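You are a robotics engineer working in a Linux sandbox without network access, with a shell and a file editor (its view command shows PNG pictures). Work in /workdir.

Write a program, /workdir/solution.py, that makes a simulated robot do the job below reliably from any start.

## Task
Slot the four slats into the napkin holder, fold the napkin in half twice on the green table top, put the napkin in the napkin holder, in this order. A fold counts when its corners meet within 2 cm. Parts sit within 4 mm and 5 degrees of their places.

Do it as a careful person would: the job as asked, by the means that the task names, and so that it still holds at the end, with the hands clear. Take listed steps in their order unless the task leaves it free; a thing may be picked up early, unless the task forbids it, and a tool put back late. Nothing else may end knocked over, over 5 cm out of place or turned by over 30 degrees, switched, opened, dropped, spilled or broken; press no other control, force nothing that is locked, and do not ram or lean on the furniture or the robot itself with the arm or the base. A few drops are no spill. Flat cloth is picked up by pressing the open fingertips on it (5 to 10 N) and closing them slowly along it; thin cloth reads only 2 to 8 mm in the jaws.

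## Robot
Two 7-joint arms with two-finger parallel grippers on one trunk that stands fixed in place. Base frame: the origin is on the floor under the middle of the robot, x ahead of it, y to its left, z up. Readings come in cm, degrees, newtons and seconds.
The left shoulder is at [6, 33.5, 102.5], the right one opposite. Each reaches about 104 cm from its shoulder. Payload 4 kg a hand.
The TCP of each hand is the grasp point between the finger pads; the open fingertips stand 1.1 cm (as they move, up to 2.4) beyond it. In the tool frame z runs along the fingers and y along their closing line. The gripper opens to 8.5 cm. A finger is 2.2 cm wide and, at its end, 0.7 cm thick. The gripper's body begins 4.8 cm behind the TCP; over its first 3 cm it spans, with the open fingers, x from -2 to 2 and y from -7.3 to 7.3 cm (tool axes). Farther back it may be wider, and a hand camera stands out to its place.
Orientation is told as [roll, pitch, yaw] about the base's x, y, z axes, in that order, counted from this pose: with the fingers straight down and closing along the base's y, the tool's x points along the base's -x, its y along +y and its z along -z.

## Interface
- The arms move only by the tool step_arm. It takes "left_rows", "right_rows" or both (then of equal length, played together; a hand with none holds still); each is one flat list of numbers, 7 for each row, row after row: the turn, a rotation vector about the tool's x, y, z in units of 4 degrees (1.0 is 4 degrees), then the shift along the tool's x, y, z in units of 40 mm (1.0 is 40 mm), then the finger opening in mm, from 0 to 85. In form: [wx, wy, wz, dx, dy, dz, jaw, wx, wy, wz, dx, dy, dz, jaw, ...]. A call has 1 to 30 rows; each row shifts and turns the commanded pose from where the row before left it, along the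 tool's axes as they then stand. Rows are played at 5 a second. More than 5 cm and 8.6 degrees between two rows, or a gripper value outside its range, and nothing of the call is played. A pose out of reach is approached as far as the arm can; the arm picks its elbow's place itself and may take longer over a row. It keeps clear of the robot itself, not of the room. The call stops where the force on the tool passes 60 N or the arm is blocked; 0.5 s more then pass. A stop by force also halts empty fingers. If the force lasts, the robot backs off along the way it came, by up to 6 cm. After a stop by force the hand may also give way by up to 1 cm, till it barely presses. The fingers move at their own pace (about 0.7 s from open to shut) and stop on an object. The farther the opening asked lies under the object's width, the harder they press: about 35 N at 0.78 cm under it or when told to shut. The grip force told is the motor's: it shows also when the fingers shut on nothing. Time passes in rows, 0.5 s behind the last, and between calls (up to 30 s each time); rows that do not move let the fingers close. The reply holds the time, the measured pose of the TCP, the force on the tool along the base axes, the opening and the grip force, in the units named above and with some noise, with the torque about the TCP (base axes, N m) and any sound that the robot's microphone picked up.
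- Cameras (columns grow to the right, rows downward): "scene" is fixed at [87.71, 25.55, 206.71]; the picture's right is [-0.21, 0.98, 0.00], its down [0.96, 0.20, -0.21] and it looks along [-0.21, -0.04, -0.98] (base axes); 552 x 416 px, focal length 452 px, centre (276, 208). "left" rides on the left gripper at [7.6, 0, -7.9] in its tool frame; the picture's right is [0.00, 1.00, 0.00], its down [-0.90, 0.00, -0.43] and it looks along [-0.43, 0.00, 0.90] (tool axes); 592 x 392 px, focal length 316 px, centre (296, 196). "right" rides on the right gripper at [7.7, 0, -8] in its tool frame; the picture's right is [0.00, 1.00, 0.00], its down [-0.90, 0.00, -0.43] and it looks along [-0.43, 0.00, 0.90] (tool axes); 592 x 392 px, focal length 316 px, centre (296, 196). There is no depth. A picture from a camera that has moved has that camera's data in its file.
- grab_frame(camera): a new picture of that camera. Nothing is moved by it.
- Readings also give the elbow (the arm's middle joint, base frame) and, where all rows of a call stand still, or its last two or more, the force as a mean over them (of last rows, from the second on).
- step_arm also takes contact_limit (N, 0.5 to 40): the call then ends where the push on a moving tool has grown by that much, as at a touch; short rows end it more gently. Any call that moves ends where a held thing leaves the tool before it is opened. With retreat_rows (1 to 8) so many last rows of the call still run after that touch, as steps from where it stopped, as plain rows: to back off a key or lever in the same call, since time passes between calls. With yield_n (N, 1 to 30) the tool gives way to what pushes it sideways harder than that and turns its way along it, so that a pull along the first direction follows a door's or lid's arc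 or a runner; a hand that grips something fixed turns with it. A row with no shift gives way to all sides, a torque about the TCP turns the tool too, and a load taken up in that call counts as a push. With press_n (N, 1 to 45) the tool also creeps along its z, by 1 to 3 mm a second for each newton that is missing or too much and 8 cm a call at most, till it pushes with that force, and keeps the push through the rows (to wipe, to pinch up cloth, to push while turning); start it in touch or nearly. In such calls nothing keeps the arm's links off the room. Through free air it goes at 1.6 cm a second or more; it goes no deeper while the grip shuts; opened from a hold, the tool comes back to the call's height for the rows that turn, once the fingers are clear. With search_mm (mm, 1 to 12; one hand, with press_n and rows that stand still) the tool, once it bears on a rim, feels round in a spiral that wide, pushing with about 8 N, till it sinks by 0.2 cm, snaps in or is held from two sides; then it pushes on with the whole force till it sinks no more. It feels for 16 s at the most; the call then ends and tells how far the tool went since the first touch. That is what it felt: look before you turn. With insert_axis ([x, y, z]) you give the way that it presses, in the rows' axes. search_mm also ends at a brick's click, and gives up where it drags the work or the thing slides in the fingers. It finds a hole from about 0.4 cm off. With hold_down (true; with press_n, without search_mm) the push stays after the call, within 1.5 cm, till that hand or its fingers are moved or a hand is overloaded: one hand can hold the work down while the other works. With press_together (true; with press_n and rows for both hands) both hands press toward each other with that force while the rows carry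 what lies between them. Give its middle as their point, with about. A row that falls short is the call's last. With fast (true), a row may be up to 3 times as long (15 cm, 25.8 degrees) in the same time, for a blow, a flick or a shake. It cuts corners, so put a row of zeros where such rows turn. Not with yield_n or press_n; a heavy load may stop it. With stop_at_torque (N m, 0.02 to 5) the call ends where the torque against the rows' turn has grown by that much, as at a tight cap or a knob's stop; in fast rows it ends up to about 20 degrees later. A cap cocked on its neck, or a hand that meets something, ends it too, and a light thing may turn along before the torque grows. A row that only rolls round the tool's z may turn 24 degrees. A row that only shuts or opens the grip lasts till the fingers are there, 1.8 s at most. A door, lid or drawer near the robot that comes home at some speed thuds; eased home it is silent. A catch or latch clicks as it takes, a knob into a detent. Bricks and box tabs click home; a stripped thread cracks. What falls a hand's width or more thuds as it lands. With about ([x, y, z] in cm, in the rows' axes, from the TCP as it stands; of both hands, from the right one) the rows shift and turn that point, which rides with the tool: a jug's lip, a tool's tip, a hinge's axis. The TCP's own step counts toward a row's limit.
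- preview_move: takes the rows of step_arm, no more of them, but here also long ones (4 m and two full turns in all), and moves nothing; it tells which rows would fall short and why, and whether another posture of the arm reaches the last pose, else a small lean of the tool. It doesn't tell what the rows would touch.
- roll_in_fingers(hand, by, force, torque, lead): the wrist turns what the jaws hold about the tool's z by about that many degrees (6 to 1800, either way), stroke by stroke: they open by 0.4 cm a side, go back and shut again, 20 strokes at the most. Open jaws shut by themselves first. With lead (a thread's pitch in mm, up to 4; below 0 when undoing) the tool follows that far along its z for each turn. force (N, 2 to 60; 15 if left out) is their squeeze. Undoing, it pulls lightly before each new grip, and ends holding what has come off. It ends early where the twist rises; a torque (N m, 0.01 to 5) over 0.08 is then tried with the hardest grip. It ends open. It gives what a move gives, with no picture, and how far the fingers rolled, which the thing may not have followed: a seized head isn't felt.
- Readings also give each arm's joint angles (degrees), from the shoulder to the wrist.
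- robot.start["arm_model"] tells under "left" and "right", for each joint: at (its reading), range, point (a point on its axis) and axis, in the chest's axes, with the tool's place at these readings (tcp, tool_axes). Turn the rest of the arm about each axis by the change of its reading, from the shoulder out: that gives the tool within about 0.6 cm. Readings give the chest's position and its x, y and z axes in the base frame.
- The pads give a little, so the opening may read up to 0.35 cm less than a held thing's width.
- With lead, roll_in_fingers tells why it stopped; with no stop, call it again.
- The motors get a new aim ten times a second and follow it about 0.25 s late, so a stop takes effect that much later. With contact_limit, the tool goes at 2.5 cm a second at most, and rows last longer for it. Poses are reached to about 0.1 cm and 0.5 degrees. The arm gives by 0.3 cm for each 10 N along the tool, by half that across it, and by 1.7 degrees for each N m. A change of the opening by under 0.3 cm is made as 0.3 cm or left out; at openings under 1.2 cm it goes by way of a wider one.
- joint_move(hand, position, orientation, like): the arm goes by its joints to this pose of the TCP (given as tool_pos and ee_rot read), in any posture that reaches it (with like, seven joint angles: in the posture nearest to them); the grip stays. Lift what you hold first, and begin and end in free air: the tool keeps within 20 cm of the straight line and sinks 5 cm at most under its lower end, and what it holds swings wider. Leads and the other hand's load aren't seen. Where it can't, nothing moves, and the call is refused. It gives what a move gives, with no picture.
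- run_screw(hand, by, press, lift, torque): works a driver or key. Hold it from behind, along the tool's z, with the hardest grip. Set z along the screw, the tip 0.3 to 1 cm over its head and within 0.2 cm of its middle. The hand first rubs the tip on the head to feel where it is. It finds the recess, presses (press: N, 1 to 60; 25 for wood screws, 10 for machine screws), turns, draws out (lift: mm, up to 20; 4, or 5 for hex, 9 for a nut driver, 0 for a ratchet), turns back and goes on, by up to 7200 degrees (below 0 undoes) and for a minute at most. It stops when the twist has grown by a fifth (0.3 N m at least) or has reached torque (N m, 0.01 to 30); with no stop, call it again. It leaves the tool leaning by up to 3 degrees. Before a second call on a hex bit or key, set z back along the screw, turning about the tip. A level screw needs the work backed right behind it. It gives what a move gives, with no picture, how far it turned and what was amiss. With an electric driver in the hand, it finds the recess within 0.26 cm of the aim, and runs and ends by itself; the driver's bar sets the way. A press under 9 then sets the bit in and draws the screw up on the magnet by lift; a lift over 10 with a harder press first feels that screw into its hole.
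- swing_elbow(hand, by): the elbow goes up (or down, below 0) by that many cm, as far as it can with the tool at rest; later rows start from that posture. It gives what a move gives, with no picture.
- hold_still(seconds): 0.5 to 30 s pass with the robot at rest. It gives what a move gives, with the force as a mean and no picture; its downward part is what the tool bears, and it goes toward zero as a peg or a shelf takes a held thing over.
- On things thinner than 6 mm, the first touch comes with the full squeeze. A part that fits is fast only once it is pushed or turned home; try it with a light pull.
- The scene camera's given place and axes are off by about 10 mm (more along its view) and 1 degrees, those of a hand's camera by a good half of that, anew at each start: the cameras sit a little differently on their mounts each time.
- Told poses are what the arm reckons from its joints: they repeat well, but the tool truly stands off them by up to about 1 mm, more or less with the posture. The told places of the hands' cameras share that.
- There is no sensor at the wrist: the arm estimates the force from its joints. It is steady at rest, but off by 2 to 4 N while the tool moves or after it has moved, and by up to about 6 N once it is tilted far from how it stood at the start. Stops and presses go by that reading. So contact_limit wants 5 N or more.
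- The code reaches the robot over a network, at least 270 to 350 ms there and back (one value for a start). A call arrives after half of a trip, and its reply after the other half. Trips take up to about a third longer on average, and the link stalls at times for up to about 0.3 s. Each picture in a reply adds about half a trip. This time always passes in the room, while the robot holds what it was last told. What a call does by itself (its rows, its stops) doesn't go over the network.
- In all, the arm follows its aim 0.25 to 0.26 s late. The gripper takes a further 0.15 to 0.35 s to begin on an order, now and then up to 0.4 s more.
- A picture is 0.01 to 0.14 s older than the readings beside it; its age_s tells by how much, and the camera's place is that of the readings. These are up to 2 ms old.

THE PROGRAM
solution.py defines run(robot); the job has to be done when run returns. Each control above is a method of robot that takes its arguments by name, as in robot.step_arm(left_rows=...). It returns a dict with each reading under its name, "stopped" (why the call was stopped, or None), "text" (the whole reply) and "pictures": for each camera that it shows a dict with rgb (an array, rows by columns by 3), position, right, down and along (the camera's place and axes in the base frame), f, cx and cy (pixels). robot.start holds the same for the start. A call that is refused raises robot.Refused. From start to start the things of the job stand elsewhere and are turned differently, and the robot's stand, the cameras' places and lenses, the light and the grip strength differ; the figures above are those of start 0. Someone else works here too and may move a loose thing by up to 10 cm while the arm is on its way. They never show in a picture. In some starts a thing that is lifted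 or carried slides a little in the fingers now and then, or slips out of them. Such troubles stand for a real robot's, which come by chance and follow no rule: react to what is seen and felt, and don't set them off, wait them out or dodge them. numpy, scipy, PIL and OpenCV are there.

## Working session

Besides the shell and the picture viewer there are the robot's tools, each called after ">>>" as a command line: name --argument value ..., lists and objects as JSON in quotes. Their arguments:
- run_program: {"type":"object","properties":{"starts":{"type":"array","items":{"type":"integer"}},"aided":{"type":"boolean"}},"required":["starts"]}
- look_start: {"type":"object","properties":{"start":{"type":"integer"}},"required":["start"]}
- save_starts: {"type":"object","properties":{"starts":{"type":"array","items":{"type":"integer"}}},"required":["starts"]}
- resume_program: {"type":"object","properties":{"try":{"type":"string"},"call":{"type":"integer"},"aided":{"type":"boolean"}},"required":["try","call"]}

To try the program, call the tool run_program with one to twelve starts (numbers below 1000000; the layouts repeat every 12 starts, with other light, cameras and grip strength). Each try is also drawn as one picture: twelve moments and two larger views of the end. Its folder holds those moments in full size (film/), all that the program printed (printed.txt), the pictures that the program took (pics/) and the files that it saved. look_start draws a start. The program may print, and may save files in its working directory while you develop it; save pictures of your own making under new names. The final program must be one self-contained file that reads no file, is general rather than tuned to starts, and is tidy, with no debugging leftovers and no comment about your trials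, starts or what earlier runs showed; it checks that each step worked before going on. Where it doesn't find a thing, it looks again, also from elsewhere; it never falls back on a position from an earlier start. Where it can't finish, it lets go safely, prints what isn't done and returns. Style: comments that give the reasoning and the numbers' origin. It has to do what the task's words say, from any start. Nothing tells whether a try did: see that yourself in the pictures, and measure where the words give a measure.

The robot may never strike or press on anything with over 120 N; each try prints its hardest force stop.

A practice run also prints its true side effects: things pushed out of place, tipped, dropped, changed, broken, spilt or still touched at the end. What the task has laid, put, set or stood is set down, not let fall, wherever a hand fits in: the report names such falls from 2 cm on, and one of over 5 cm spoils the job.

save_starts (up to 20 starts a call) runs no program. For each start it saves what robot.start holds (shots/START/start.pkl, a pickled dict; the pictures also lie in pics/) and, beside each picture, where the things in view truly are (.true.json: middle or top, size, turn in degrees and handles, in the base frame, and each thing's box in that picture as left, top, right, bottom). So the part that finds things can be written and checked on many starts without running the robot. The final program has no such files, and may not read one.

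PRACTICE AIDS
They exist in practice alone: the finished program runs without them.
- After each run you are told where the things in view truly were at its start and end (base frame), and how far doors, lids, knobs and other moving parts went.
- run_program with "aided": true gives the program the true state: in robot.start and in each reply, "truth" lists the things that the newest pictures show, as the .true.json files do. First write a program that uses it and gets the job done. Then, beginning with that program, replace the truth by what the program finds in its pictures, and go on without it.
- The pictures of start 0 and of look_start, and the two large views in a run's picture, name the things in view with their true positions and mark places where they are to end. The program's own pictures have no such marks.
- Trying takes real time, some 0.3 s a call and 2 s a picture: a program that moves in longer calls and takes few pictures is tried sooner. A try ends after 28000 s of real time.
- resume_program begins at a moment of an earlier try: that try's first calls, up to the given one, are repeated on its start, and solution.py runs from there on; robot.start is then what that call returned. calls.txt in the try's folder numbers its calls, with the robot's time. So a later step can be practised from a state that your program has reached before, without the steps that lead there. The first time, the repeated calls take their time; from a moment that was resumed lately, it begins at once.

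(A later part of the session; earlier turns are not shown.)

```bash
cd /workdir && cat > dev/base1.py <<'EOF'
import math, pickle, time
import numpy as np
import cv2
from scipy.spatial.transform import Rotation as Rot
R0=np.diag([-1.,1.,-1.])
def rot(rpy): return Rot.from_euler('xyz',rpy,degrees=True).as_matrix()@R0
def rpy(R): return Rot.from_matrix(R@R0).as_euler('xyz',degrees=True)
def Rz(a): return Rot.from_euler('z',a,degrees=True).as_matrix()
def aim(head,tilt=0):
    "camera side toward azimuth head; fingers lean that way by tilt"
    return Rz(head+180)@Rot.from_euler('y',tilt,degrees=True).as_matrix()@R0
def tip_reach(w): return 1.1+math.sqrt(5.75**2-(3.7-(8.5-w)/2)**2)-4.4
def rodr(ax,a):
    K=np.array([[0,-ax[2],ax[1]],[ax[2],0,-ax[0]],[-ax[1],ax[0],0]])
    return np.eye(3)+math.sin(a)*K+(1-math.cos(a))*K@K
class Arm:
    def __init__(s,m,chest):
        s.at=np.array(m['at']); s.rng=np.array(m['range']); s.pt=np.array(m['point'])+chest
        s.ax=np.array(m['axis']); s.ax/=np.linalg.norm(s.ax,axis=1)[:,None]
        s.tcp=np.array(m['tcp'])+chest; s.R=np.array(m['tool_axes']).T
        s.shoulder=s.pt[1]
    def fk(s,q):
        R=np.eye(3); t=np.zeros(3); P=[];A=[]
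        for i in range(7):
            P.append(R@s.pt[i]+t); A.append(R@s.ax[i])
            Ri=rodr(s.ax[i],math.radians(q[i]-s.at[i]))
            t=t+R@(s.pt[i]-Ri@s.pt[i]); R=R@Ri
        return R@s.tcp+t,R@s.R,np.array(P),np.array(A)
    def ik(s,p,R,q0,it=60):
        q=np.array(q0,float)
        for k in range(it):
            t,Q,P,A=s.fk(q)
            e=np.r_[p-t,30*Rot.from_matrix(R@Q.T).as_rotvec()]
            J=np.vstack([np.cross(A,t-P).T,30*A.T])
            Ji=J.T@np.linalg.inv(J@J.T+4*np.eye(6))
            dq=Ji@e
            pull=np.zeros(7); pull[2]=-math.radians(q[2])*.5
            if k<it-15: dq+=(np.eye(7)-Ji@J)@pull
            dq*=min(1,.3/max(1e-9,abs(dq).max()))
            q=np.clip(q+np.degrees(dq),s.rng[:,0]+2,s.rng[:,1]-2)
        return q,np.linalg.norm(e)
class Bot:
    def __init__(s,robot):
        s.r=robot; s.last=robot.start; s.jaw={h:min(85,robot.start[h+'_width']*10) for h in('left','right')}; s.log=[]
        s.arm={h:Arm(robot.start['arm_model'][h],np.array(robot.start['chest position'])) for h in('left','right')} if 'arm_model' in robot.start else None
    def pose(s,h): return np.array(s.last[h+'_tool_pos']),rot(s.last[h+'_ee_rot'])
    def rows(s,h,way,step=4.,turn=8.):
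        p,R=s.pose(h); out=[]
        for w in way:
            q,Q=w[0],w[1]; jaw=w[2] if len(w)>2 else s.jaw[h]
            q=np.array(q,float)
            rv=Rot.from_matrix(R.T@Q).as_rotvec(degrees=True)
            n=max(1,math.ceil(np.linalg.norm(q-p)/step),math.ceil(np.linalg.norm(rv)/turn))
            d=(q-p)/n
            for i in range(n):
                out.append(list(rv/n/4)+list(R.T@d/4)+[jaw])
                R=R@Rot.from_rotvec(rv/n,degrees=True).as_matrix()
            p=q; s.jaw[h]=jaw
        return out
    def play(s,rows,**kw):
        n=max(len(r) for r in rows.values())
        for h in rows:
            s.jaw[h]=rows[h][-1][6]
            rows[h]=rows[h]+[[0]*6+[rows[h][-1][6]]]*(n-len(rows[h]))
        for i in range(0,n,30):
            s.last=s.r.step_arm(**{h+'_rows':[float(x) for r in rows[h][i:i+30] for x in r] for h in rows},**kw)
            if s.last['stopped']: print('STOP',s.last['stopped']); break
        return s.last
    def go(s,h,p,R,jaw=None,step=4.,**kw):
        return s.play({h:s.rows(h,[(p,R,s.jaw[h] if jaw is None else jaw)],step)},**kw)
    def jmove(s,h,p,R):
        A=s.arm[h]; d=np.array(p)-A.shoulder; az=math.degrees(math.atan2(d[1],d[0]))
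        sg=-1 if h=='left' else 1
        q,e=A.ik(np.array(p),R,[sg*az,50,0,50,0,80,0])
        s.last=s.r.joint_move(hand=h,position=[float(x) for x in p],orientation=[float(x) for x in rpy(R)],like=[float(x) for x in q])
        print('jmove',h,q.round(0),round(e,2),s.last[h+'_joint angles'],np.round(s.pose(h)[0]-p,2))
    def grab(s,c):
        r=s.r.grab_frame(camera=c); s.log.append(r); s.pic=r; return r['pictures'][c]
    def show(s,tag,hs=('left','right')):
        L=s.last
        print(tag,'t',L['time'],*[f"| {h[0]} {L[h+'_tool_pos']} {L[h+'_ee_rot']} F{L[h+'_contact_force']} w{L[h+'_width']} g{L[h+'_gripper_force']}" for h in hs])
        for l in L['text'].split('\n'):
            if not any(l.startswith(k) for k in('time','left_','right_','chest','left joints','right joints')): print('     >',l)
def thing(r,name,key='centre'):
    return [t for t in r['truth'] if t['name']==name and key in t]
EOF
cat dev/base1.py > solution.py; cat >> solution.py <<'EOF'
def run(robot):
    b=Bot(robot)
    C=np.array(thing(robot.start,'napkin')[0]['corners']); c=C.mean(0)
    def corner(sx,sy): return C[np.argmax((C-c)@[sx,sy,0])]
    P={'left':corner(1,1),'right':corner(1,-1)}; Q={'left':corner(-1,1),'right':corner(-1,-1)}
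    W=3.5
    G={};Rr={};T={}
    for h in P:
        sy=1 if h=='left' else -1
        g=P[h]+np.array([-1.5,-sy*(W/2+1.0),0]); d=g-b.arm[h].shoulder
        head=math.degrees(math.atan2(d[1],d[0])); r=np.hypot(*d[:2])
        tilt=max(0,math.degrees(math.asin((r-70)/31)))
        R=aim(head,tilt); print(h,head,tilt)
        off=R@np.array([-1.1*min(1,tilt/5),0,tip_reach(W)])
        G[h]=g; G[h][2]=74.0; Rr[h]=R; T[h]=off
        b.jmove(h,G[h]-off+[0,0,14],R)
    b.play({h:b.rows(h,[(G[h]-T[h]+[0,0,1.5],Rr[h],W*10)]) for h in P}); b.show('above')
    b.grab('scene')
    for h in P:
        for dz in (0.5,0.3,0.1,-0.1,-0.25):
            b.go(h,G[h]-T[h]+[0,0,dz],Rr[h]); b.show(f'dz {dz}',[h])
        b.grab(h)
    rows={h:[[0]*6+[w] for w in np.linspace(W*10,0,13)[1:]]+[[0]*7]*2 for h in P}
    b.play(rows); b.show('closed')
    b.grab('left'); b.grab('right')
    b.play({h:b.rows(h,[(G[h]-T[h]+[-1,0,5],Rr[h])],1) for h in P}); b.show('lifted')
    b.grab('left'); b.grab('right'); b.grab('scene'); print(thing(b.pic,'napkin'))
    way={h:[] for h in P}
    for h in P:
        e=Q[h]+(G[h]-P[h])*[-1,1,0]; e[2]=74
        for t in np.linspace(0,1,25)[4:]:
            a=math.pi*t
            p=G[h]+(e-G[h])*(1-math.cos(a))/2+[0,0,1.0+11*math.sin(a)]
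            way[h].append((p-T[h],Rr[h]))
    b.play({h:b.rows(h,way[h][:9]) for h in P}); b.show('half')
    b.grab('left'); b.grab('scene'); print(thing(b.pic,'napkin'))
    b.play({h:b.rows(h,way[h][9:]) for h in P}); b.show('over')
    b.grab('left'); b.grab('right');b.grab('scene'); print(thing(b.pic,'napkin'))
    b.play({h:[[0]*6+[40]]*4 for h in P})
    b.play({h:b.rows(h,[(b.pose(h)[0]+[0,0,14],Rr[h],85)],2) for h in P}); b.show('up')
    b.grab('left'); b.grab('right');b.grab('scene'); print(thing(b.pic,'napkin'))
EOF
```

```text
(no output)
```

>>> run_program --starts '[5]' --aided true

```text
start 5: the program ran to its end; ended at 62 s after 35 calls; force stops 0; side effects: none; picture: runs/003_start5/film.png
truly, at the start (base frame, cm): napkin holder middle [64.1, -9.2, 76.1], turned 2.0 degrees; side slat middle [57.2, 52.8, 76.6], turned -73.0 degrees; side slat middle [60.4, 53.8, 76.6], turned -73.0 degrees; side slat middle [63.7, 54.8, 76.6], turned -73.0 degrees; side slat middle [66.9, 55.8, 76.6], turned -73.0 degrees; napkin middle [70.3, 24.9, 74.0], its own corners [[53.8, 41.9, 74.1], [53.6, 9.5, 74.1], [85.9, 8.6, 74.1], [86.2, 41.0, 74.1]], 100% lying open; green table top top [79.8, 25.0, 74.0], turned -90.0 degrees; napkin holder top [64.1, -9.2, 75.0], turned 2.0 degrees; slotted block middle [62.1, 54.3, 74.9], turned -73.0 degrees
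truly, at the end (base frame, cm): napkin holder middle [64.1, -9.2, 76.1], turned 2.0 degrees; side slat middle [57.2, 52.8, 76.6], turned -73.0 degrees; side slat middle [60.4, 53.8, 76.6], turned -73.0 degrees; side slat middle [63.7, 54.8, 76.6], turned -73.0 degrees; side slat middle [66.9, 55.8, 76.6], turned -73.0 degrees; napkin middle [71.4, 24.7, 74.1], its own corners [[55.7, 42.2, 74.1], [54.3, 9.9, 74.1], [86.3, 9.4, 74.1], [86.7, 40.0, 74.4]], 100% lying open; green table top top [79.8, 25.0, 74.0], turned -90.0 degrees; napkin holder top [64.1, -9.2, 75.0], turned 2.0 degrees; slotted block middle [62.1, 54.3, 74.9], turned -73.0 degrees
 F[0.8, -1.3, 2.0] w3.51 g0.0
dz 0.3 t 26.9 | r [83.83, 10.98, 76.78] [0.1, 39.8, -150.1] F[1.9, -1.8, 1.3] w3.51 g0.1
dz 0.1 t 27.9 | r [83.8, 11.09, 76.61] [0.1, 39.8, -150.1] F[1.6, -2.2, 1.8] w3.51 g0.1
dz -0.1 t 29.0 | r [83.82, 11.03, 76.5] [-0.5, 40.2, -150.4] F[1.7, -1.5, 3.4] w3.51 g0.1
dz -0.25 t 30.0 | r [83.85, 11.04, 76.48] [0.3, 40.6, -150.0] F[0.9, -1.6, 6.2] w3.51 g0.5
closed t 42.3 | l [85.26, 38.08, 76.71] [0.1, 17.1, -176.6] F[1.6, -0.6, 7.2] w0.0 g30.0 | r [83.9, 11.22, 76.67] [-0.1, 40.5, -150.2] F[0.7, 0.4, 7.1] w0.0 g15.6
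STOP stopped in row 4 (left hand): the held thing left the tool; the commanded pose is now the measured one
lifted t 44.9 | l [84.31, 38.4, 79.08] [-0.1, 16.0, -176.6] F[-0.8, 1.1, -2.3] w0.0 g29.7 | r [83.19, 10.94, 79.2] [0.6, 39.9, -149.9] F[2.0, -1.8, 1.8] w0.0 g15.2
     > stopped in row 4 (left hand): the held thing left the tool; the commanded pose is now the measured one
[{'name': 'napkin', 'centre': [71.4, 24.7, 74.1], 'corners': [[54.3, 9.9, 74.1], [86.3, 9.4, 74.1], [86.7, 40.0, 74.4], [55.7, 42.2, 74.1]], 'top_z': 75.1, 'own_corners': [[55.7, 42.2, 74.1], [54.3, 9.9, 74.1], [86.3, 9.4, 74.1], [86.7, 40.0, 74.4]], 'lies_open': 1.0}]
half t 49.9 | l [70.38, 38.75, 88.55] [0.0, 16.4, -176.6] F[0.5, 0.7, -0.3] w0.0 g30.0 | r [69.17, 11.44, 88.51] [0.1, 39.9, -150.1] F[-0.6, -1.2, 0.7] w0.0 g14.9
[{'name': 'napkin', 'centre': [71.4, 24.7, 74.1], 'corners': [[54.3, 9.9, 74.1], [86.3, 9.4, 74.1], [86.7, 40.0, 74.4], [55.7, 42.2, 74.1]], 'top_z': 75.1, 'own_corners': [[55.7, 42.2, 74.1], [54.3, 9.9, 74.1], [86.3, 9.4, 74.1], [86.7, 40.0, 74.4]], 'lies_open': 1.0}]
over t 54.4 | l [55.74, 39.11, 77.54] [-0.1, 16.5, -176.6] F[-0.7, 0.7, 0.5] w0.0 g29.9 | r [54.51, 12.01, 77.46] [0.0, 40.0, -150.1] F[0.1, -1.4, 2.6] w0.0 g15.0
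[{'name': 'napkin', 'centre': [71.4, 24.7, 74.1], 'corners': [[54.3, 9.9, 74.1], [86.3, 9.4, 74.1], [86.7, 40.0, 74.4], [55.7, 42.2, 74.1]], 'top_z': 75.1, 'own_corners': [[55.7, 42.2, 74.1], [54.3, 9.9, 74.1], [86.3, 9.4, 74.1], [86.7, 40.0, 74.4]], 'lies_open': 1.0}]
up t 60.5 | l [55.75, 39.12, 91.54] [-0.1, 16.7, -176.6] F[0.1, 2.0, -0.2] w8.53 g0.0 | r [54.58, 11.96, 91.45] [0.0, 40.1, -150.1] F[0.0, -0.1, 2.8] w8.53 g0.1
[{'name': 'napkin', 'centre': [71.4, 24.7, 74.1], 'corners': [[54.3, 9.9, 74.1], [86.3, 9.4, 74.1], [86.7, 40.0, 74.4], [55.7, 42.2, 74.1]], 'top_z': 75.1, 'own_corners': [[55.7, 42.2, 74.1], [54.3, 9.9, 74.1], [86.3, 9.4, 74.1], [86.7, 40.0, 74.4]], 'lies_open': 1.0}]
```

```bash
cd /workdir; cat runs/003*/printed.txt | cut -c1-420
```

```text
left 3.4493110493684336 16.458070405901218
jmove left [-4. 69.  0. 17. -0. 78.  1.] 0.0 [-3.8, 68.9, 1.2, 16.3, -1.3, 78.4, 0.8] [0.03 0.02 0.  ]
right 29.83497016887514 40.00627066707513
jmove right [29. 66.  0. 33. -1. 41.  1.] 0.0 [29.3, 66.3, 0.1, 33.4, -0.7, 40.3, 1.1] [-0.01  0.02 -0.1 ]
above t 17.9 | l [85.04, 38.25, 78.04] [0.1, 16.5, -176.5] F[-0.4, 1.2, 0.2] w3.49 g0.0 | r [83.81, 10.97, 78.07] [-0.3, 40.2, -150.6] F[1.1, -1.6, 1.6] w3.51 g0.0
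dz 0.5 t 19.4 | l [85.16, 38.26, 77.15] [0.1, 16.5, -176.5] F[0.8, 0.8, 0.5] w3.49 g0.0
dz 0.3 t 20.4 | l [85.1, 38.29, 76.76] [0.1, 16.5, -176.5] F[0.2, 1.4, 0.3] w3.49 g0.0
dz 0.1 t 22.2 | l [85.11, 38.27, 76.67] [-0.3, 16.6, -176.7] F[-1.2, 1.3, 2.7] w3.49 g0.7
dz -0.1 t 23.2 | l [85.09, 38.28, 76.66] [0.2, 16.2, -176.5] F[-0.6, 0.7, 4.8] w3.49 g0.0
dz -0.25 t 24.3 | l [85.17, 38.26, 76.66] [-0.3, 16.8, -176.6] F[-0.6, 1.0, 7.8] w3.51 g0.3
dz 0.5 t 25.8 | r [83.89, 11.08, 77.02] [0.1, 39.9, -150.0] F[0.8, -1.3, 2.0] w3.51 g0.0
dz 0.3 t 26.9 | r [83.83, 10.98, 76.78] [0.1, 39.8, -150.1] F[1.9, -1.8, 1.3] w3.51 g0.1
dz 0.1 t 27.9 | r [83.8, 11.09, 76.61] [0.1, 39.8, -150.1] F[1.6, -2.2, 1.8] w3.51 g0.1
dz -0.1 t 29.0 | r [83.82, 11.03, 76.5] [-0.5, 40.2, -150.4] F[1.7, -1.5, 3.4] w3.51 g0.1
dz -0.25 t 30.0 | r [83.85, 11.04, 76.48] [0.3, 40.6, -150.0] F[0.9, -1.6, 6.2] w3.51 g0.5
closed t 42.3 | l [85.26, 38.08, 76.71] [0.1, 17.1, -176.6] F[1.6, -0.6, 7.2] w0.0 g30.0 | r [83.9, 11.22, 76.67] [-0.1, 40.5, -150.2] F[0.7, 0.4, 7.1] w0.0 g15.6
STOP stopped in row 4 (left hand): the held thing left the tool; the commanded pose is now the measured one
lifted t 44.9 | l [84.31, 38.4, 79.08] [-0.1, 16.0, -176.6] F[-0.8, 1.1, -2.3] w0.0 g29.7 | r [83.19, 10.94, 79.2] [0.6, 39.9, -149.9] F[2.0, -1.8, 1.8] w0.0 g15.2
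     > stopped in row 4 (left hand): the held thing left the tool; the commanded pose is now the measured one
[{'name': 'napkin', 'centre': [71.4, 24.7, 74.1], 'corners': [[54.3, 9.9, 74.1], [86.3, 9.4, 74.1], [86.7, 40.0, 74.4], [55.7, 42.2, 74.1]], 'top_z': 75.1, 'own_corners': [[55.7, 42.2, 74.1], [54.3, 9.9, 74.1], [86.3, 9.4, 74.1], [86.7, 40.0, 74.4]], 'lies_open': 1.0}]
half t 49.9 | l [70.38, 38.75, 88.55] [0.0, 16.4, -176.6] F[0.5, 0.7, -0.3] w0.0 g30.0 | r [69.17, 11.44, 88.51] [0.1, 39.9, -150.1] F[-0.6, -1.2, 0.7] w0.0 g14.9
[{'name': 'napkin', 'centre': [71.4, 24.7, 74.1], 'corners': [[54.3, 9.9, 74.1], [86.3, 9.4, 74.1], [86.7, 40.0, 74.4], [55.7, 42.2, 74.1]], 'top_z': 75.1, 'own_corners': [[55.7, 42.2, 74.1], [54.3, 9.9, 74.1], [86.3, 9.4, 74.1], [86.7, 40.0, 74.4]], 'lies_open': 1.0}]
over t 54.4 | l [55.74, 39.11, 77.54] [-0.1, 16.5, -176.6] F[-0.7, 0.7, 0.5] w0.0 g29.9 | r [54.51, 12.01, 77.46] [0.0, 40.0, -150.1] F[0.1, -1.4, 2.6] w0.0 g15.0
[{'name': 'napkin', 'centre': [71.4, 24.7, 74.1], 'corners': [[54.3, 9.9, 74.1], [86.3, 9.4, 74.1], [86.7, 40.0, 74.4], [55.7, 42.2, 74.1]], 'top_z': 75.1, 'own_corners': [[55.7, 42.2, 74.1], [54.3, 9.9, 74.1], [86.3, 9.4, 74.1], [86.7, 40.0, 74.4]], 'lies_open': 1.0}]
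up t 60.5 | l [55.75, 39.12, 91.54] [-0.1, 16.7, -176.6] F[0.1, 2.0, -0.2] w8.53 g0.0 | r [54.58, 11.96, 91.45] [0.0, 40.1, -150.1] F[0.0, -0.1, 2.8] w8.53 g0.1
[{'name': 'napkin', 'centre': [71.4, 24.7, 74.1], 'corners': [[54.3, 9.9, 74.1], [86.3, 9.4, 74.1], [86.7, 40.0, 74.4], [55.7, 42.2, 74.1]], 'top_z': 75.1, 'own_corners': [[55.7, 42.2, 74.1], [54.3, 9.9, 74.1], [86.3, 9.4, 74.1], [86.7, 40.0, 74.4]], 'lies_open': 1.0}]
```

```bash
cd /workdir; cat > dev/mont.py <<'EOF'
import sys,glob
from PIL import Image, ImageDraw
# usage: mont.py runprefix [from to] [cams] [cols] [scale]
run=sorted(glob.glob(f'/workdir/runs/{sys.argv[1]}*'))[0]
a=int(sys.argv[2]) if len(sys.argv)>2 else 1; b=int(sys.argv[3]) if len(sys.argv)>3 else 9999
cams=sys.argv[4] if len(sys.argv)>4 else 'lrs'; cols=int(sys.argv[5]) if len(sys.argv)>5 else 3
sc=float(sys.argv[6]) if len(sys.argv)>6 else 1
fs=[f for f in sorted(glob.glob(run+'/pics/*.png')) if a<=int(f.split('/')[-1].split('_')[0])<=b and f.split('_')[-1][0] in cams]
w,h=int(592*sc),int((416 if 's' in cams else 392)*sc)
W=Image.new('RGB',(w*cols,h*((len(fs)+cols-1)//cols)))
for i,f in enumerate(fs):
    im=Image.open(f).convert('RGB'); im=im.resize((int(im.width*sc),int(im.height*sc)),Image.LANCZOS); ImageDraw.Draw(im).text((3,3),f.split('/')[-1],fill=(255,255,0))
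    W.paste(im,((i%cols)*w,(i//cols)*h))
W.save('/workdir/z.png'); print(len(fs),W.size)
EOF
python3 dev/mont.py 003 1 999 lrs 4 0.75; ls runs/003*/pics | grep png | tr '\n' ' '
```

```text
16 (1776, 1248)
000_left.png 000_right.png 000_scene.png 006_scene.png 013_left.png 020_right.png 023_left.png 024_right.png 026_left.png 027_right.png 028_scene.png 030_left.png 031_scene.png 033_left.png 034_right.png 035_scene.png 038_left.png 040_right.png 041_scene.png 
```

View /workdir/z.png

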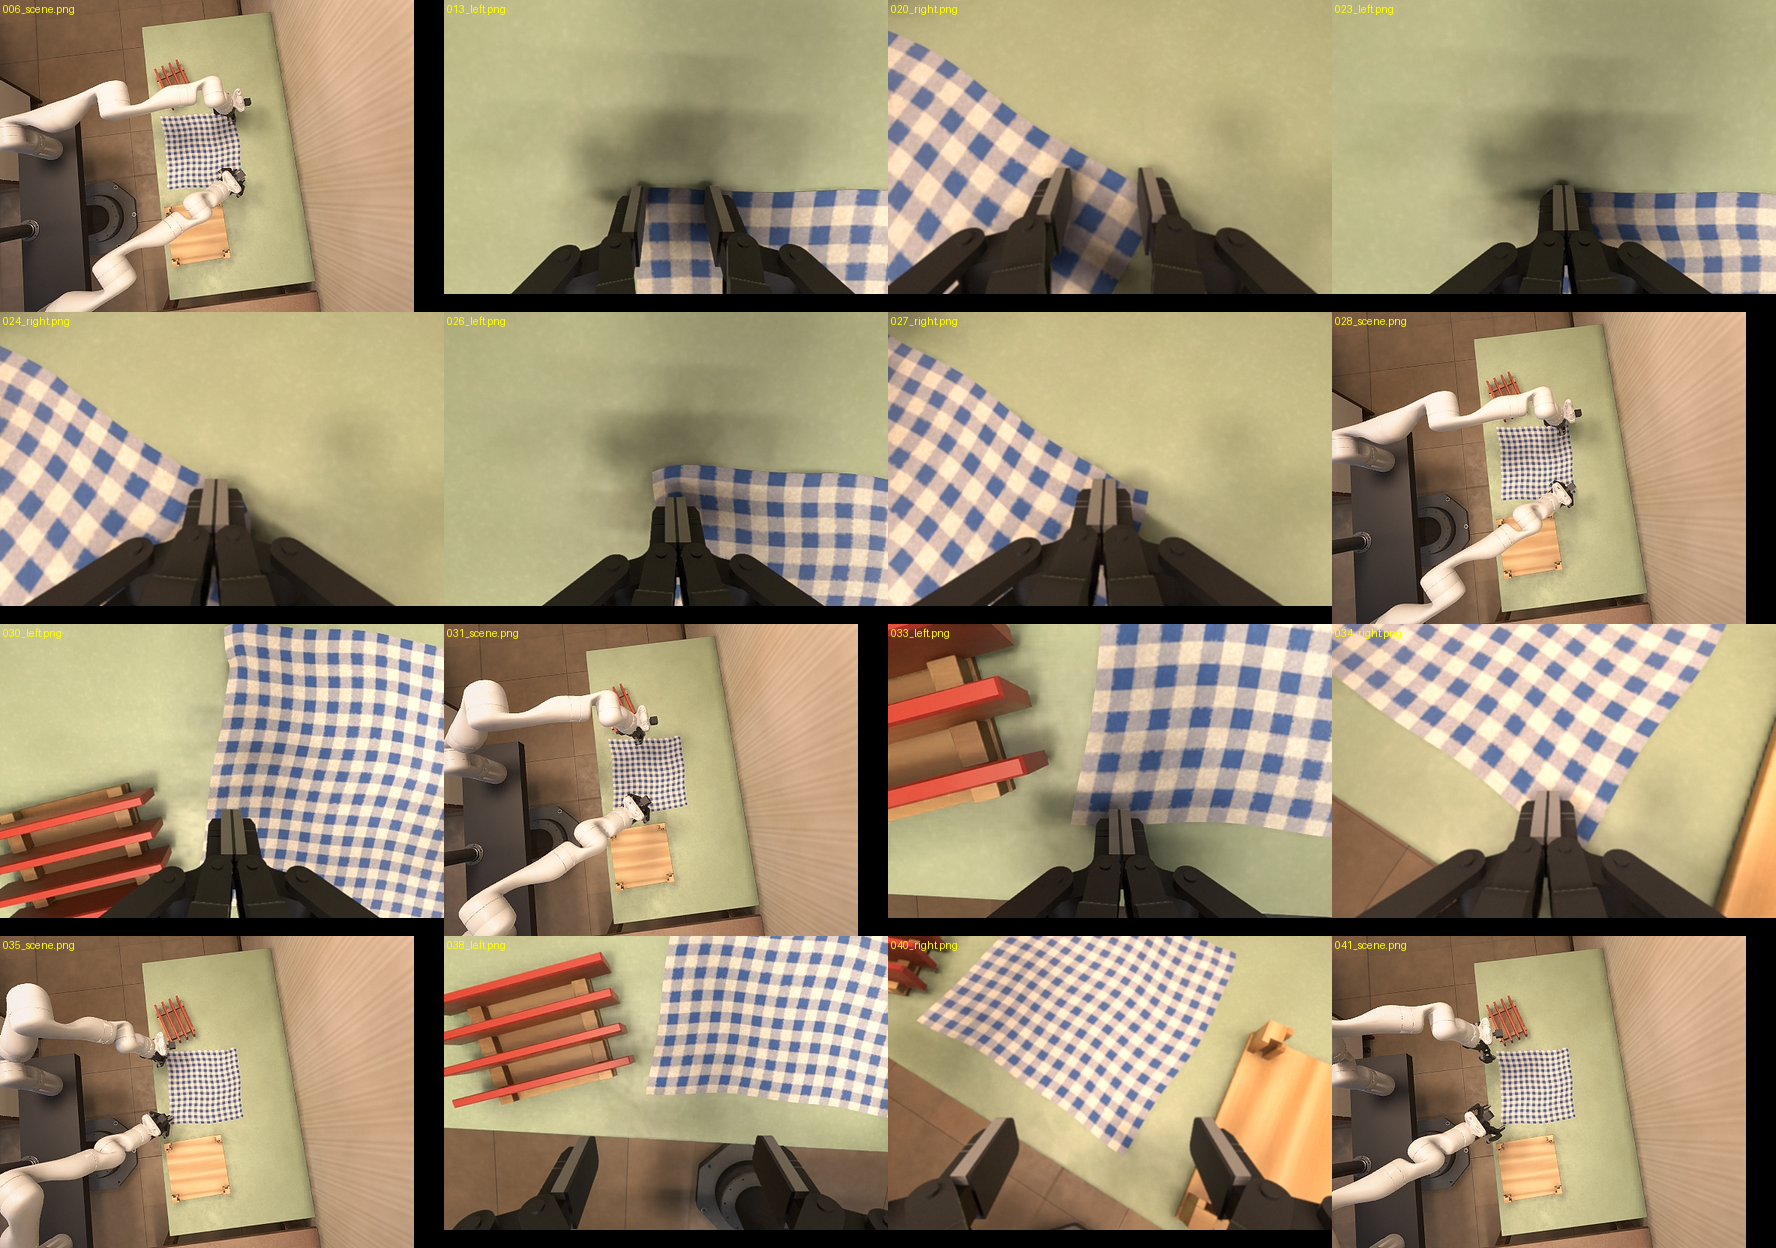

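```bash
cd /workdir && cat dev/base1.py > solution.py; cat >> solution.py <<'EOF'
def run(robot):
    b=Bot(robot)
    def nap():
        b.grab('scene'); n=thing(b.pic,'napkin')[0]; print('   napkin',n['own_corners'],n['top_z'],n['lies_open']); return np.array(n['own_corners'])
    C=np.array(thing(robot.start,'napkin')[0]['own_corners'])
    h='left'
    b.jmove(h,[65,30,92],aim(0,0))
    for (x,y,W,tilt,head) in [(66,28,6,0,0),(66,20,4,0,0),(76,30,6,20,0),(80,22,6,40,0),(58,34,3,0,0)]:
        R=aim(head,tilt); off=R@np.array([-1.1*min(1,tilt/5),0,tip_reach(W)]); g=np.array([x,y,74.1])
        print('=====',x,y,W,tilt)
        b.go(h,g-off+[0,0,6],R,W*10)
        b.go(h,g-off+[0,0,0.3],R,W*10,step=2); b.show('above',[h])
        ax=[float(v) for v in R.T@[0,0,-1]]
        b.play({h:[[0]*6+[W*10]]*4},press_n=8,insert_axis=ax); b.show('pressed',[h])
        rows=[[0]*6+[w] for w in np.arange(W*10-5,-1,-5)]+[[0]*7]*2
        b.play({h:rows},press_n=8,insert_axis=ax); b.show('closed',[h])
        p=b.pose(h)[0]
        b.go(h,p+[0,0,5],R,step=1); b.show('lifted',[h])
        b.grab(h); nap()
        b.go(h,p+[0,0,.3],R,step=1)
        b.play({h:[[0]*6+[W*10]]*2})
        b.go(h,p+[0,0,8],R,step=2); b.grab(h); print('   napkin',thing(b.pic,'napkin')[0])
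EOF
```

```text
(no output)
```

>>> run_program --starts '[5]' --aided true

```text
start 5: the program ran to its end; ended at 111 s after 56 calls; force stops 0; side effects: none; picture: runs/004_start5/film.png
truly, at the start (base frame, cm): napkin holder middle [64.1, -9.2, 76.1], turned 2.0 degrees; side slat middle [57.2, 52.8, 76.6], turned -73.0 degrees; side slat middle [60.4, 53.8, 76.6], turned -73.0 degrees; side slat middle [63.7, 54.8, 76.6], turned -73.0 degrees; side slat middle [66.9, 55.8, 76.6], turned -73.0 degrees; napkin middle [70.3, 24.9, 74.0], its own corners [[53.8, 41.9, 74.1], [53.6, 9.5, 74.1], [85.9, 8.6, 74.1], [86.2, 41.0, 74.1]], 100% lying open; green table top top [79.8, 25.0, 74.0], turned -90.0 degrees; napkin holder top [64.1, -9.2, 75.0], turned 2.0 degrees; slotted block middle [62.1, 54.3, 74.9], turned -73.0 degrees
truly, at the end (base frame, cm): napkin holder middle [64.1, -9.2, 76.1], turned 2.0 degrees; side slat middle [57.2, 52.8, 76.6], turned -73.0 degrees; side slat middle [60.4, 53.8, 76.6], turned -73.0 degrees; side slat middle [63.7, 54.8, 76.6], turned -73.0 degrees; side slat middle [66.9, 55.8, 76.6], turned -73.0 degrees; napkin middle [70.8, 27.2, 74.4], its own corners [[53.3, 42.0, 74.1], [56.7, 11.2, 74.1], [88.2, 17.7, 74.1], [85.5, 39.8, 74.1]], 86% lying open; green table top top [79.8, 25.0, 74.0], turned -90.0 degrees; napkin holder top [64.1, -9.2, 75.0], turned 2.0 degrees; slotted block middle [62.1, 54.3, 74.9], turned -73.0 degrees
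.1, 74.2], 'corners': [[54.3, 42.6, 74.1], [53.8, 11.1, 74.1], [83.8, 10.3, 74.1], [82.6, 42.5, 74.1]], 'top_z': 75.7, 'own_corners': [[54.3, 42.6, 74.1], [53.8, 11.1, 74.1], [83.8, 10.3, 74.1], [82.6, 42.5, 74.1]], 'lies_open': 0.93}
===== 76 30 6 20
above t 56.0 | l [76.51, 30.04, 76.66] [-0.5, 20.1, 179.7] F[-0.3, 0.2, 0.0] w5.96 g0.0
pressed t 57.6 | l [76.62, 29.99, 76.21] [-0.4, 20.5, 179.7] F[-1.5, 0.8, 6.2] w6.03 g2.0
closed t 64.1 | l [76.82, 30.04, 76.69] [-0.5, 20.6, 179.6] F[0.0, 0.0, 8.0] w0.2 g36.6
lifted t 65.9 | l [76.48, 30.07, 80.81] [-0.1, 19.5, -179.8] F[1.1, 0.2, 0.0] w0.2 g36.9
   napkin [[54.6, 43.0, 74.1], [55.5, 11.1, 74.1], [87.1, 15.8, 74.1], [84.4, 34.5, 74.1]] 80.6 0.82
   napkin {'name': 'napkin', 'centre': [70.0, 27.3, 74.3], 'corners': [[53.8, 43.3, 74.1], [55.5, 11.1, 74.1], [87.1, 15.0, 74.1], [84.9, 36.1, 74.1]], 'top_z': 76.9, 'own_corners': [[53.8, 43.3, 74.1], [55.5, 11.1, 74.1], [87.1, 15.0, 74.1], [84.9, 36.1, 74.1]], 'lies_open': 0.88}
===== 80 22 6 40
above t 75.6 | l [79.64, 22.03, 76.56] [0.2, 40.2, -179.5] F[1.9, 2.4, -0.5] w6.01 g0.1
pressed t 77.3 | l [79.8, 21.99, 76.24] [0.1, 40.7, -179.5] F[0.1, 3.0, 7.0] w6.03 g1.4
closed t 83.7 | l [79.91, 22.08, 76.6] [0.0, 40.7, -179.5] F[2.1, 3.4, 8.9] w0.2 g36.7
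lifted t 85.6 | l [79.61, 22.0, 80.84] [-0.1, 39.7, 179.9] F[1.0, 1.8, -1.2] w0.2 g36.6
   napkin [[54.3, 42.1, 74.1], [58.5, 10.1, 74.1], [86.9, 20.2, 74.1], [86.2, 37.8, 74.1]] 81.0 0.79
   napkin {'name': 'napkin', 'centre': [71.3, 26.8, 74.4], 'corners': [[54.3, 42.1, 74.1], [58.0, 10.0, 74.1], [88.3, 17.9, 74.1], [86.3, 37.9, 74.1]], 'top_z': 77.1, 'own_corners': [[54.3, 42.1, 74.1], [58.0, 10.0, 74.1], [88.3, 17.9, 74.1], [86.3, 37.9, 74.1]], 'lies_open': 0.84}
===== 58 34 3 0
above t 96.1 | l [57.9, 34.06, 76.74] [-0.4, -0.4, 179.6] F[-0.1, -1.0, 0.5] w3.0 g0.1
pressed t 97.7 | l [57.97, 34.08, 76.49] [-0.1, -0.3, 179.7] F[-0.8, -0.4, 7.9] w3.0 g0.0
closed t 102.1 | l [58.06, 34.0, 76.53] [-0.4, -0.2, 179.6] F[0.0, -0.2, 7.5] w0.0 g24.3
lifted t 104.0 | l [57.95, 34.05, 81.16] [0.2, -0.2, -180.0] F[-0.4, 0.6, -1.4] w0.0 g24.4
   napkin [[53.3, 42.2, 74.1], [56.7, 11.2, 74.1], [88.2, 17.7, 74.1], [85.5, 39.8, 74.1]] 77.3 0.86
   napkin {'name': 'napkin', 'centre': [70.8, 27.2, 74.4], 'corners': [[53.3, 42.0, 74.1], [56.7, 11.2, 74.1], [88.2, 17.7, 74.1], [85.5, 39.8, 74.1]], 'top_z': 77.3, 'own_corners': [[53.3, 42.0, 74.1], [56.7, 11.2, 74.1], [88.2, 17.7, 74.1], [85.5, 39.8, 74.1]], 'lies_open': 0.86}
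```

```bash
cd /workdir; cat runs/004*/printed.txt | cut -c1-260 | head -30; python3 dev/mont.py 004 1 999 l 4 0.75
```

```text
jmove left [ 3. 44.  0. 64. -0. 72. -3.] 0.0 [2.6, 44.0, -0.3, 64.3, 0.1, 71.7, -3.0] [-0.02 -0.02 -0.04]
===== 66 28 6 0
above t 10.7 | l [66.07, 28.05, 76.23] [0.1, 0.0, -179.9] F[-0.2, 0.1, -0.5] w6.03 g0.0
pressed t 12.4 | l [66.13, 28.04, 75.97] [0.0, 0.3, 179.7] F[-1.5, 0.0, 8.5] w6.08 g1.6
closed t 21.2 | l [66.25, 27.98, 76.52] [-0.1, 0.4, 179.8] F[0.7, -0.4, 8.7] w0.2 g4.6
lifted t 23.1 | l [66.05, 28.01, 80.97] [-0.1, -0.1, 179.8] F[1.4, -1.2, -1.1] w0.2 g3.8
   napkin [[56.4, 40.7, 74.1], [53.3, 14.7, 74.1], [83.7, 10.4, 74.1], [80.3, 42.1, 74.1]] 79.9 0.81
   napkin {'name': 'napkin', 'centre': [69.1, 26.6, 74.3], 'corners': [[52.1, 14.3, 74.1], [84.2, 10.4, 74.1], [82.5, 42.6, 74.1], [54.3, 41.9, 74.1]], 'top_z': 77.2, 'own_corners': [[54.3, 41.9, 74.1], [52.1, 14.3, 74.1], [84.2, 10.4, 74.1], [82.5, 42.6, 74.1
===== 66 20 4 0
above t 33.1 | l [66.0, 20.01, 76.71] [0.3, -0.1, 179.9] F[1.2, 1.1, -0.5] w3.96 g0.0
pressed t 34.8 | l [66.14, 19.97, 76.37] [0.2, 0.1, 179.9] F[-1.0, 0.9, 8.8] w4.0 g0.8
closed t 44.4 | l [66.23, 19.97, 76.52] [0.4, 0.2, -179.9] F[0.8, 2.3, 8.3] w0.15 g36.1
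lifted t 46.2 | l [66.05, 20.0, 80.97] [0.3, -0.3, -180.0] F[0.1, 0.1, -0.6] w0.15 g37.3
   napkin [[54.2, 42.1, 74.1], [54.6, 13.7, 74.1], [82.1, 10.5, 74.1], [82.6, 42.5, 74.1]] 79.9 0.83
   napkin {'name': 'napkin', 'centre': [69.0, 26.1, 74.2], 'corners': [[54.3, 42.6, 74.1], [53.8, 11.1, 74.1], [83.8, 10.3, 74.1], [82.6, 42.5, 74.1]], 'top_z': 75.7, 'own_corners': [[54.3, 42.6, 74.1], [53.8, 11.1, 74.1], [83.8, 10.3, 74.1], [82.6, 42.5, 74.1
===== 76 30 6 20
above t 56.0 | l [76.51, 30.04, 76.66] [-0.5, 20.1, 179.7] F[-0.3, 0.2, 0.0] w5.96 g0.0
pressed t 57.6 | l [76.62, 29.99, 76.21] [-0.4, 20.5, 179.7] F[-1.5, 0.8, 6.2] w6.03 g2.0
closed t 64.1 | l [76.82, 30.04, 76.69] [-0.5, 20.6, 179.6] F[0.0, 0.0, 8.0] w0.2 g36.6
lifted t 65.9 | l [76.48, 30.07, 80.81] [-0.1, 19.5, -179.8] F[1.1, 0.2, 0.0] w0.2 g36.9
   napkin [[54.6, 43.0, 74.1], [55.5, 11.1, 74.1], [87.1, 15.8, 74.1], [84.4, 34.5, 74.1]] 80.6 0.82
   napkin {'name': 'napkin', 'centre': [70.0, 27.3, 74.3], 'corners': [[53.8, 43.3, 74.1], [55.5, 11.1, 74.1], [87.1, 15.0, 74.1], [84.9, 36.1, 74.1]], 'top_z': 76.9, 'own_corners': [[53.8, 43.3, 74.1], [55.5, 11.1, 74.1], [87.1, 15.0, 74.1], [84.9, 36.1, 74.1
===== 80 22 6 40
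above t 75.6 | l [79.64, 22.03, 76.56] [0.2, 40.2, -179.5] F[1.9, 2.4, -0.5] w6.01 g0.1
pressed t 77.3 | l [79.8, 21.99, 76.24] [0.1, 40.7, -179.5] F[0.1, 3.0, 7.0] w6.03 g1.4
closed t 83.7 | l [79.91, 22.08, 76.6] [0.0, 40.7, -179.5] F[2.1, 3.4, 8.9] w0.2 g36.7
lifted t 85.6 | l [79.61, 22.0, 80.84] [-0.1, 39.7, 179.9] F[1.0, 1.8, -1.2] w0.2 g36.6
   napkin [[54.3, 42.1, 74.1], [58.5, 10.1, 74.1], [86.9, 20.2, 74.1], [86.2, 37.8, 74.1]] 81.0 0.79
   napkin {'name': 'napkin', 'centre': [71.3, 26.8, 74.4], 'corners': [[54.3, 42.1, 74.1], [58.0, 10.0, 74.1], [88.3, 17.9, 74.1], [86.3, 37.9, 74.1]], 'top_z': 77.1, 'own_corners': [[54.3, 42.1, 74.1], [58.0, 10.0, 74.1], [88.3, 17.9, 74.1], [86.3, 37.9, 74.1
===== 58 34 3 0
10 (1776, 882)
```

View /workdir/z.png

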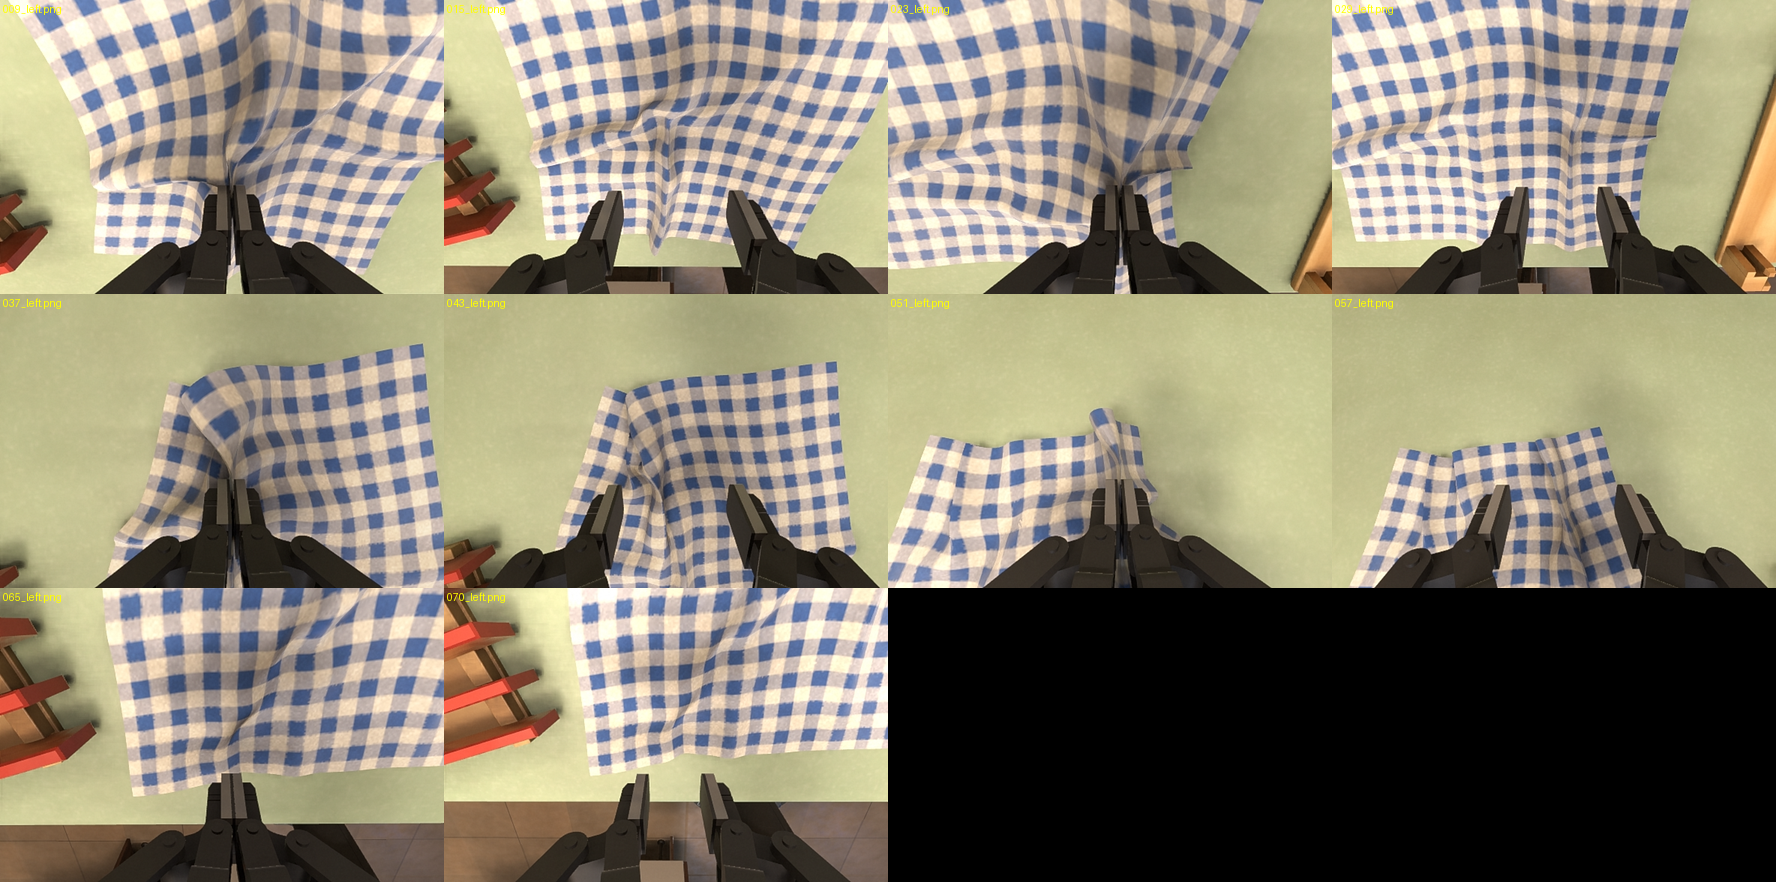

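```bash
cd /workdir && cat > dev/cloth1.py <<'EOF'
def unit(a): return np.array([math.cos(math.radians(a)),math.sin(math.radians(a)),0])
def tipoff(R,W):
    return R@np.array([-1.1*min(1,max(-1,R[2,0]/.1)),0,tip_reach(W)])
def need_tilt(b,h,pts,head,lo=0,lim=71.5):
    for tilt in range(lo,62):
        R=aim(head,tilt)
        if all(np.linalg.norm(np.array(g)-tipoff(R,0)-R[:,2]*31-b.arm[h].shoulder)<lim for g in pts): return tilt
    print('unreachable',h,pts,head); return 55
def pinch(b,h,g,R,W,F=8):
    off=tipoff(R,W); g=np.array([g[0],g[1],74.1])
    b.play({h:b.rows(h,[(g-off+[0,0,2],R,W*10)])+[]})
    b.go(h,g-off+[0,0,0.3],R,W*10,step=1)
    ax=[float(v) for v in R.T@[0,0,-1]]
    rows=[[0]*6+[W*10]]*4+[[0]*6+[w] for w in np.linspace(W*10,0,int(W*10/7)+1)[1:]]+[[0]*7]*2
    b.play({h:rows},press_n=F,insert_axis=ax); b.show('closed',[h])
def nap(b,tag='',cam='scene'):
    b.grab(cam); n=thing(b.pic,'napkin')
    if not n: print('  no napkin'); return
    n=n[0]; C=np.array(n['own_corners'])
    D=np.linalg.norm(C[:,None]-C[None],axis=2)
    print('   napkin',tag,n['own_corners'],'top',n['top_z'],'open',n['lies_open'],'D',np.sort(D[np.triu_indices(4,1)]).round(1).tolist()); return C
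def tips(b,way,step=4,**kw):
    "way: {h:[(tip point,R[,jaw])]}"
    return b.play({h:b.rows(h,[(np.array(w[0])-tipoff(w[1],0),)+tuple(w[1:]) for w in way[h]],step) for h in way},**kw)
EOF
cat dev/base1.py dev/cloth1.py > solution.py; cat >> solution.py <<'EOF'
def run(robot):
    b=Bot(robot)
    C=np.array(thing(robot.start,'napkin')[0]['own_corners']); c=C.mean(0)
    var={64.1:'A',70.8:'B',72.5:'C'}[thing(robot.start,'napkin holder')[0]['centre'][0]]
    print('variant',var)
    def corner(sx,sy): return C[np.argmax((C-c)@[sx,sy,0])]
    P={'left':corner(1,1),'right':corner(1,-1)}; Q={'left':corner(-1,1),'right':corner(-1,-1)}
    SY={'left':1,'right':-1}
    G={};Rr={}
    if var=='A':
        W=6
        for h in P:
            G[h]=(P[h]+Q[h])/2+[0,-SY[h]*1.5,0]; head=-90*SY[h]
            t=need_tilt(b,h,[G[h],G[h]+[0,0,18]],head,10); Rr[h]=aim(head,t); print(h,t)
            b.jmove(h,G[h]-tipoff(Rr[h],W)+[0,0,14],Rr[h])
        for h in P: b.grab(h); pinch(b,h,G[h],Rr[h],W)
        tips(b,{h:[(G[h]+[0,0,z],Rr[h]) for z in np.arange(1,19,1.)] for h in P}); b.show('up')
        nap(b,'up'); b.grab('left')
        way={h:[] for h in P}
        for h in P:
            for t in np.linspace(0,1,21)[1:]:
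                way[h].append((G[h]+[-17*t,0,18*(1-t)+.4],Rr[h]))
        tips(b,{h:way[h][:10] for h in P}); nap(b,'half'); b.grab('left')
        tips(b,{h:way[h][10:] for h in P}); b.show('down'); nap(b,'down'); b.grab('left'); b.grab('right')
        b.play({h:[[0]*6+[30]] for h in P})
    else:
        W=5
        for h in P:
            if var=='B':
                # closing along the diagonal, the corner 0.3 inside the outer finger
                d=np.array([-1,-SY[h],0])/2**.5; G[h]=P[h]+d*(W/2-.8); head=-45*SY[h]
            else:
                G[h]=P[h]+[-1.2,-SY[h]*(W/2-.3),0]; head=0 if h=='left' else 15
            t=need_tilt(b,h,[G[h]],head,5); Rr[h]=aim(head,t); print(h,t)
            b.jmove(h,G[h]-tipoff(Rr[h],W)+[0,0,14],Rr[h])
        for h in P: pinch(b,h,G[h],Rr[h],W); b.grab(h)
        way={h:[] for h in P}
        for h in P:
            e=Q[h]+(G[h]-P[h])*[-1,1,0]
            for t in np.linspace(0,1,25)[1:]:
                a=math.pi*t
                way[h].append((G[h]+(e-G[h])*(1-math.cos(a))/2+[0,0,.4+12*math.sin(a)],Rr[h]))
        tips(b,{h:way[h][:12] for h in P}); b.show('half'); nap(b,'half'); b.grab('left'); b.grab('right')
        tips(b,{h:way[h][12:] for h in P}); b.show('down'); nap(b,'down'); b.grab('left'); b.grab('right')
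        b.play({h:[[0]*6+[30]] for h in P})
    b.play({h:b.rows(h,[(b.pose(h)[0]+[0,0,5],Rr[h]),(b.pose(h)[0]+[0,0,14],Rr[h],85)],1.5) for h in P}); b.show('up')
    b.grab('left'); b.grab('right'); nap(b,'end')
EOF
```

```text
(no output)
```

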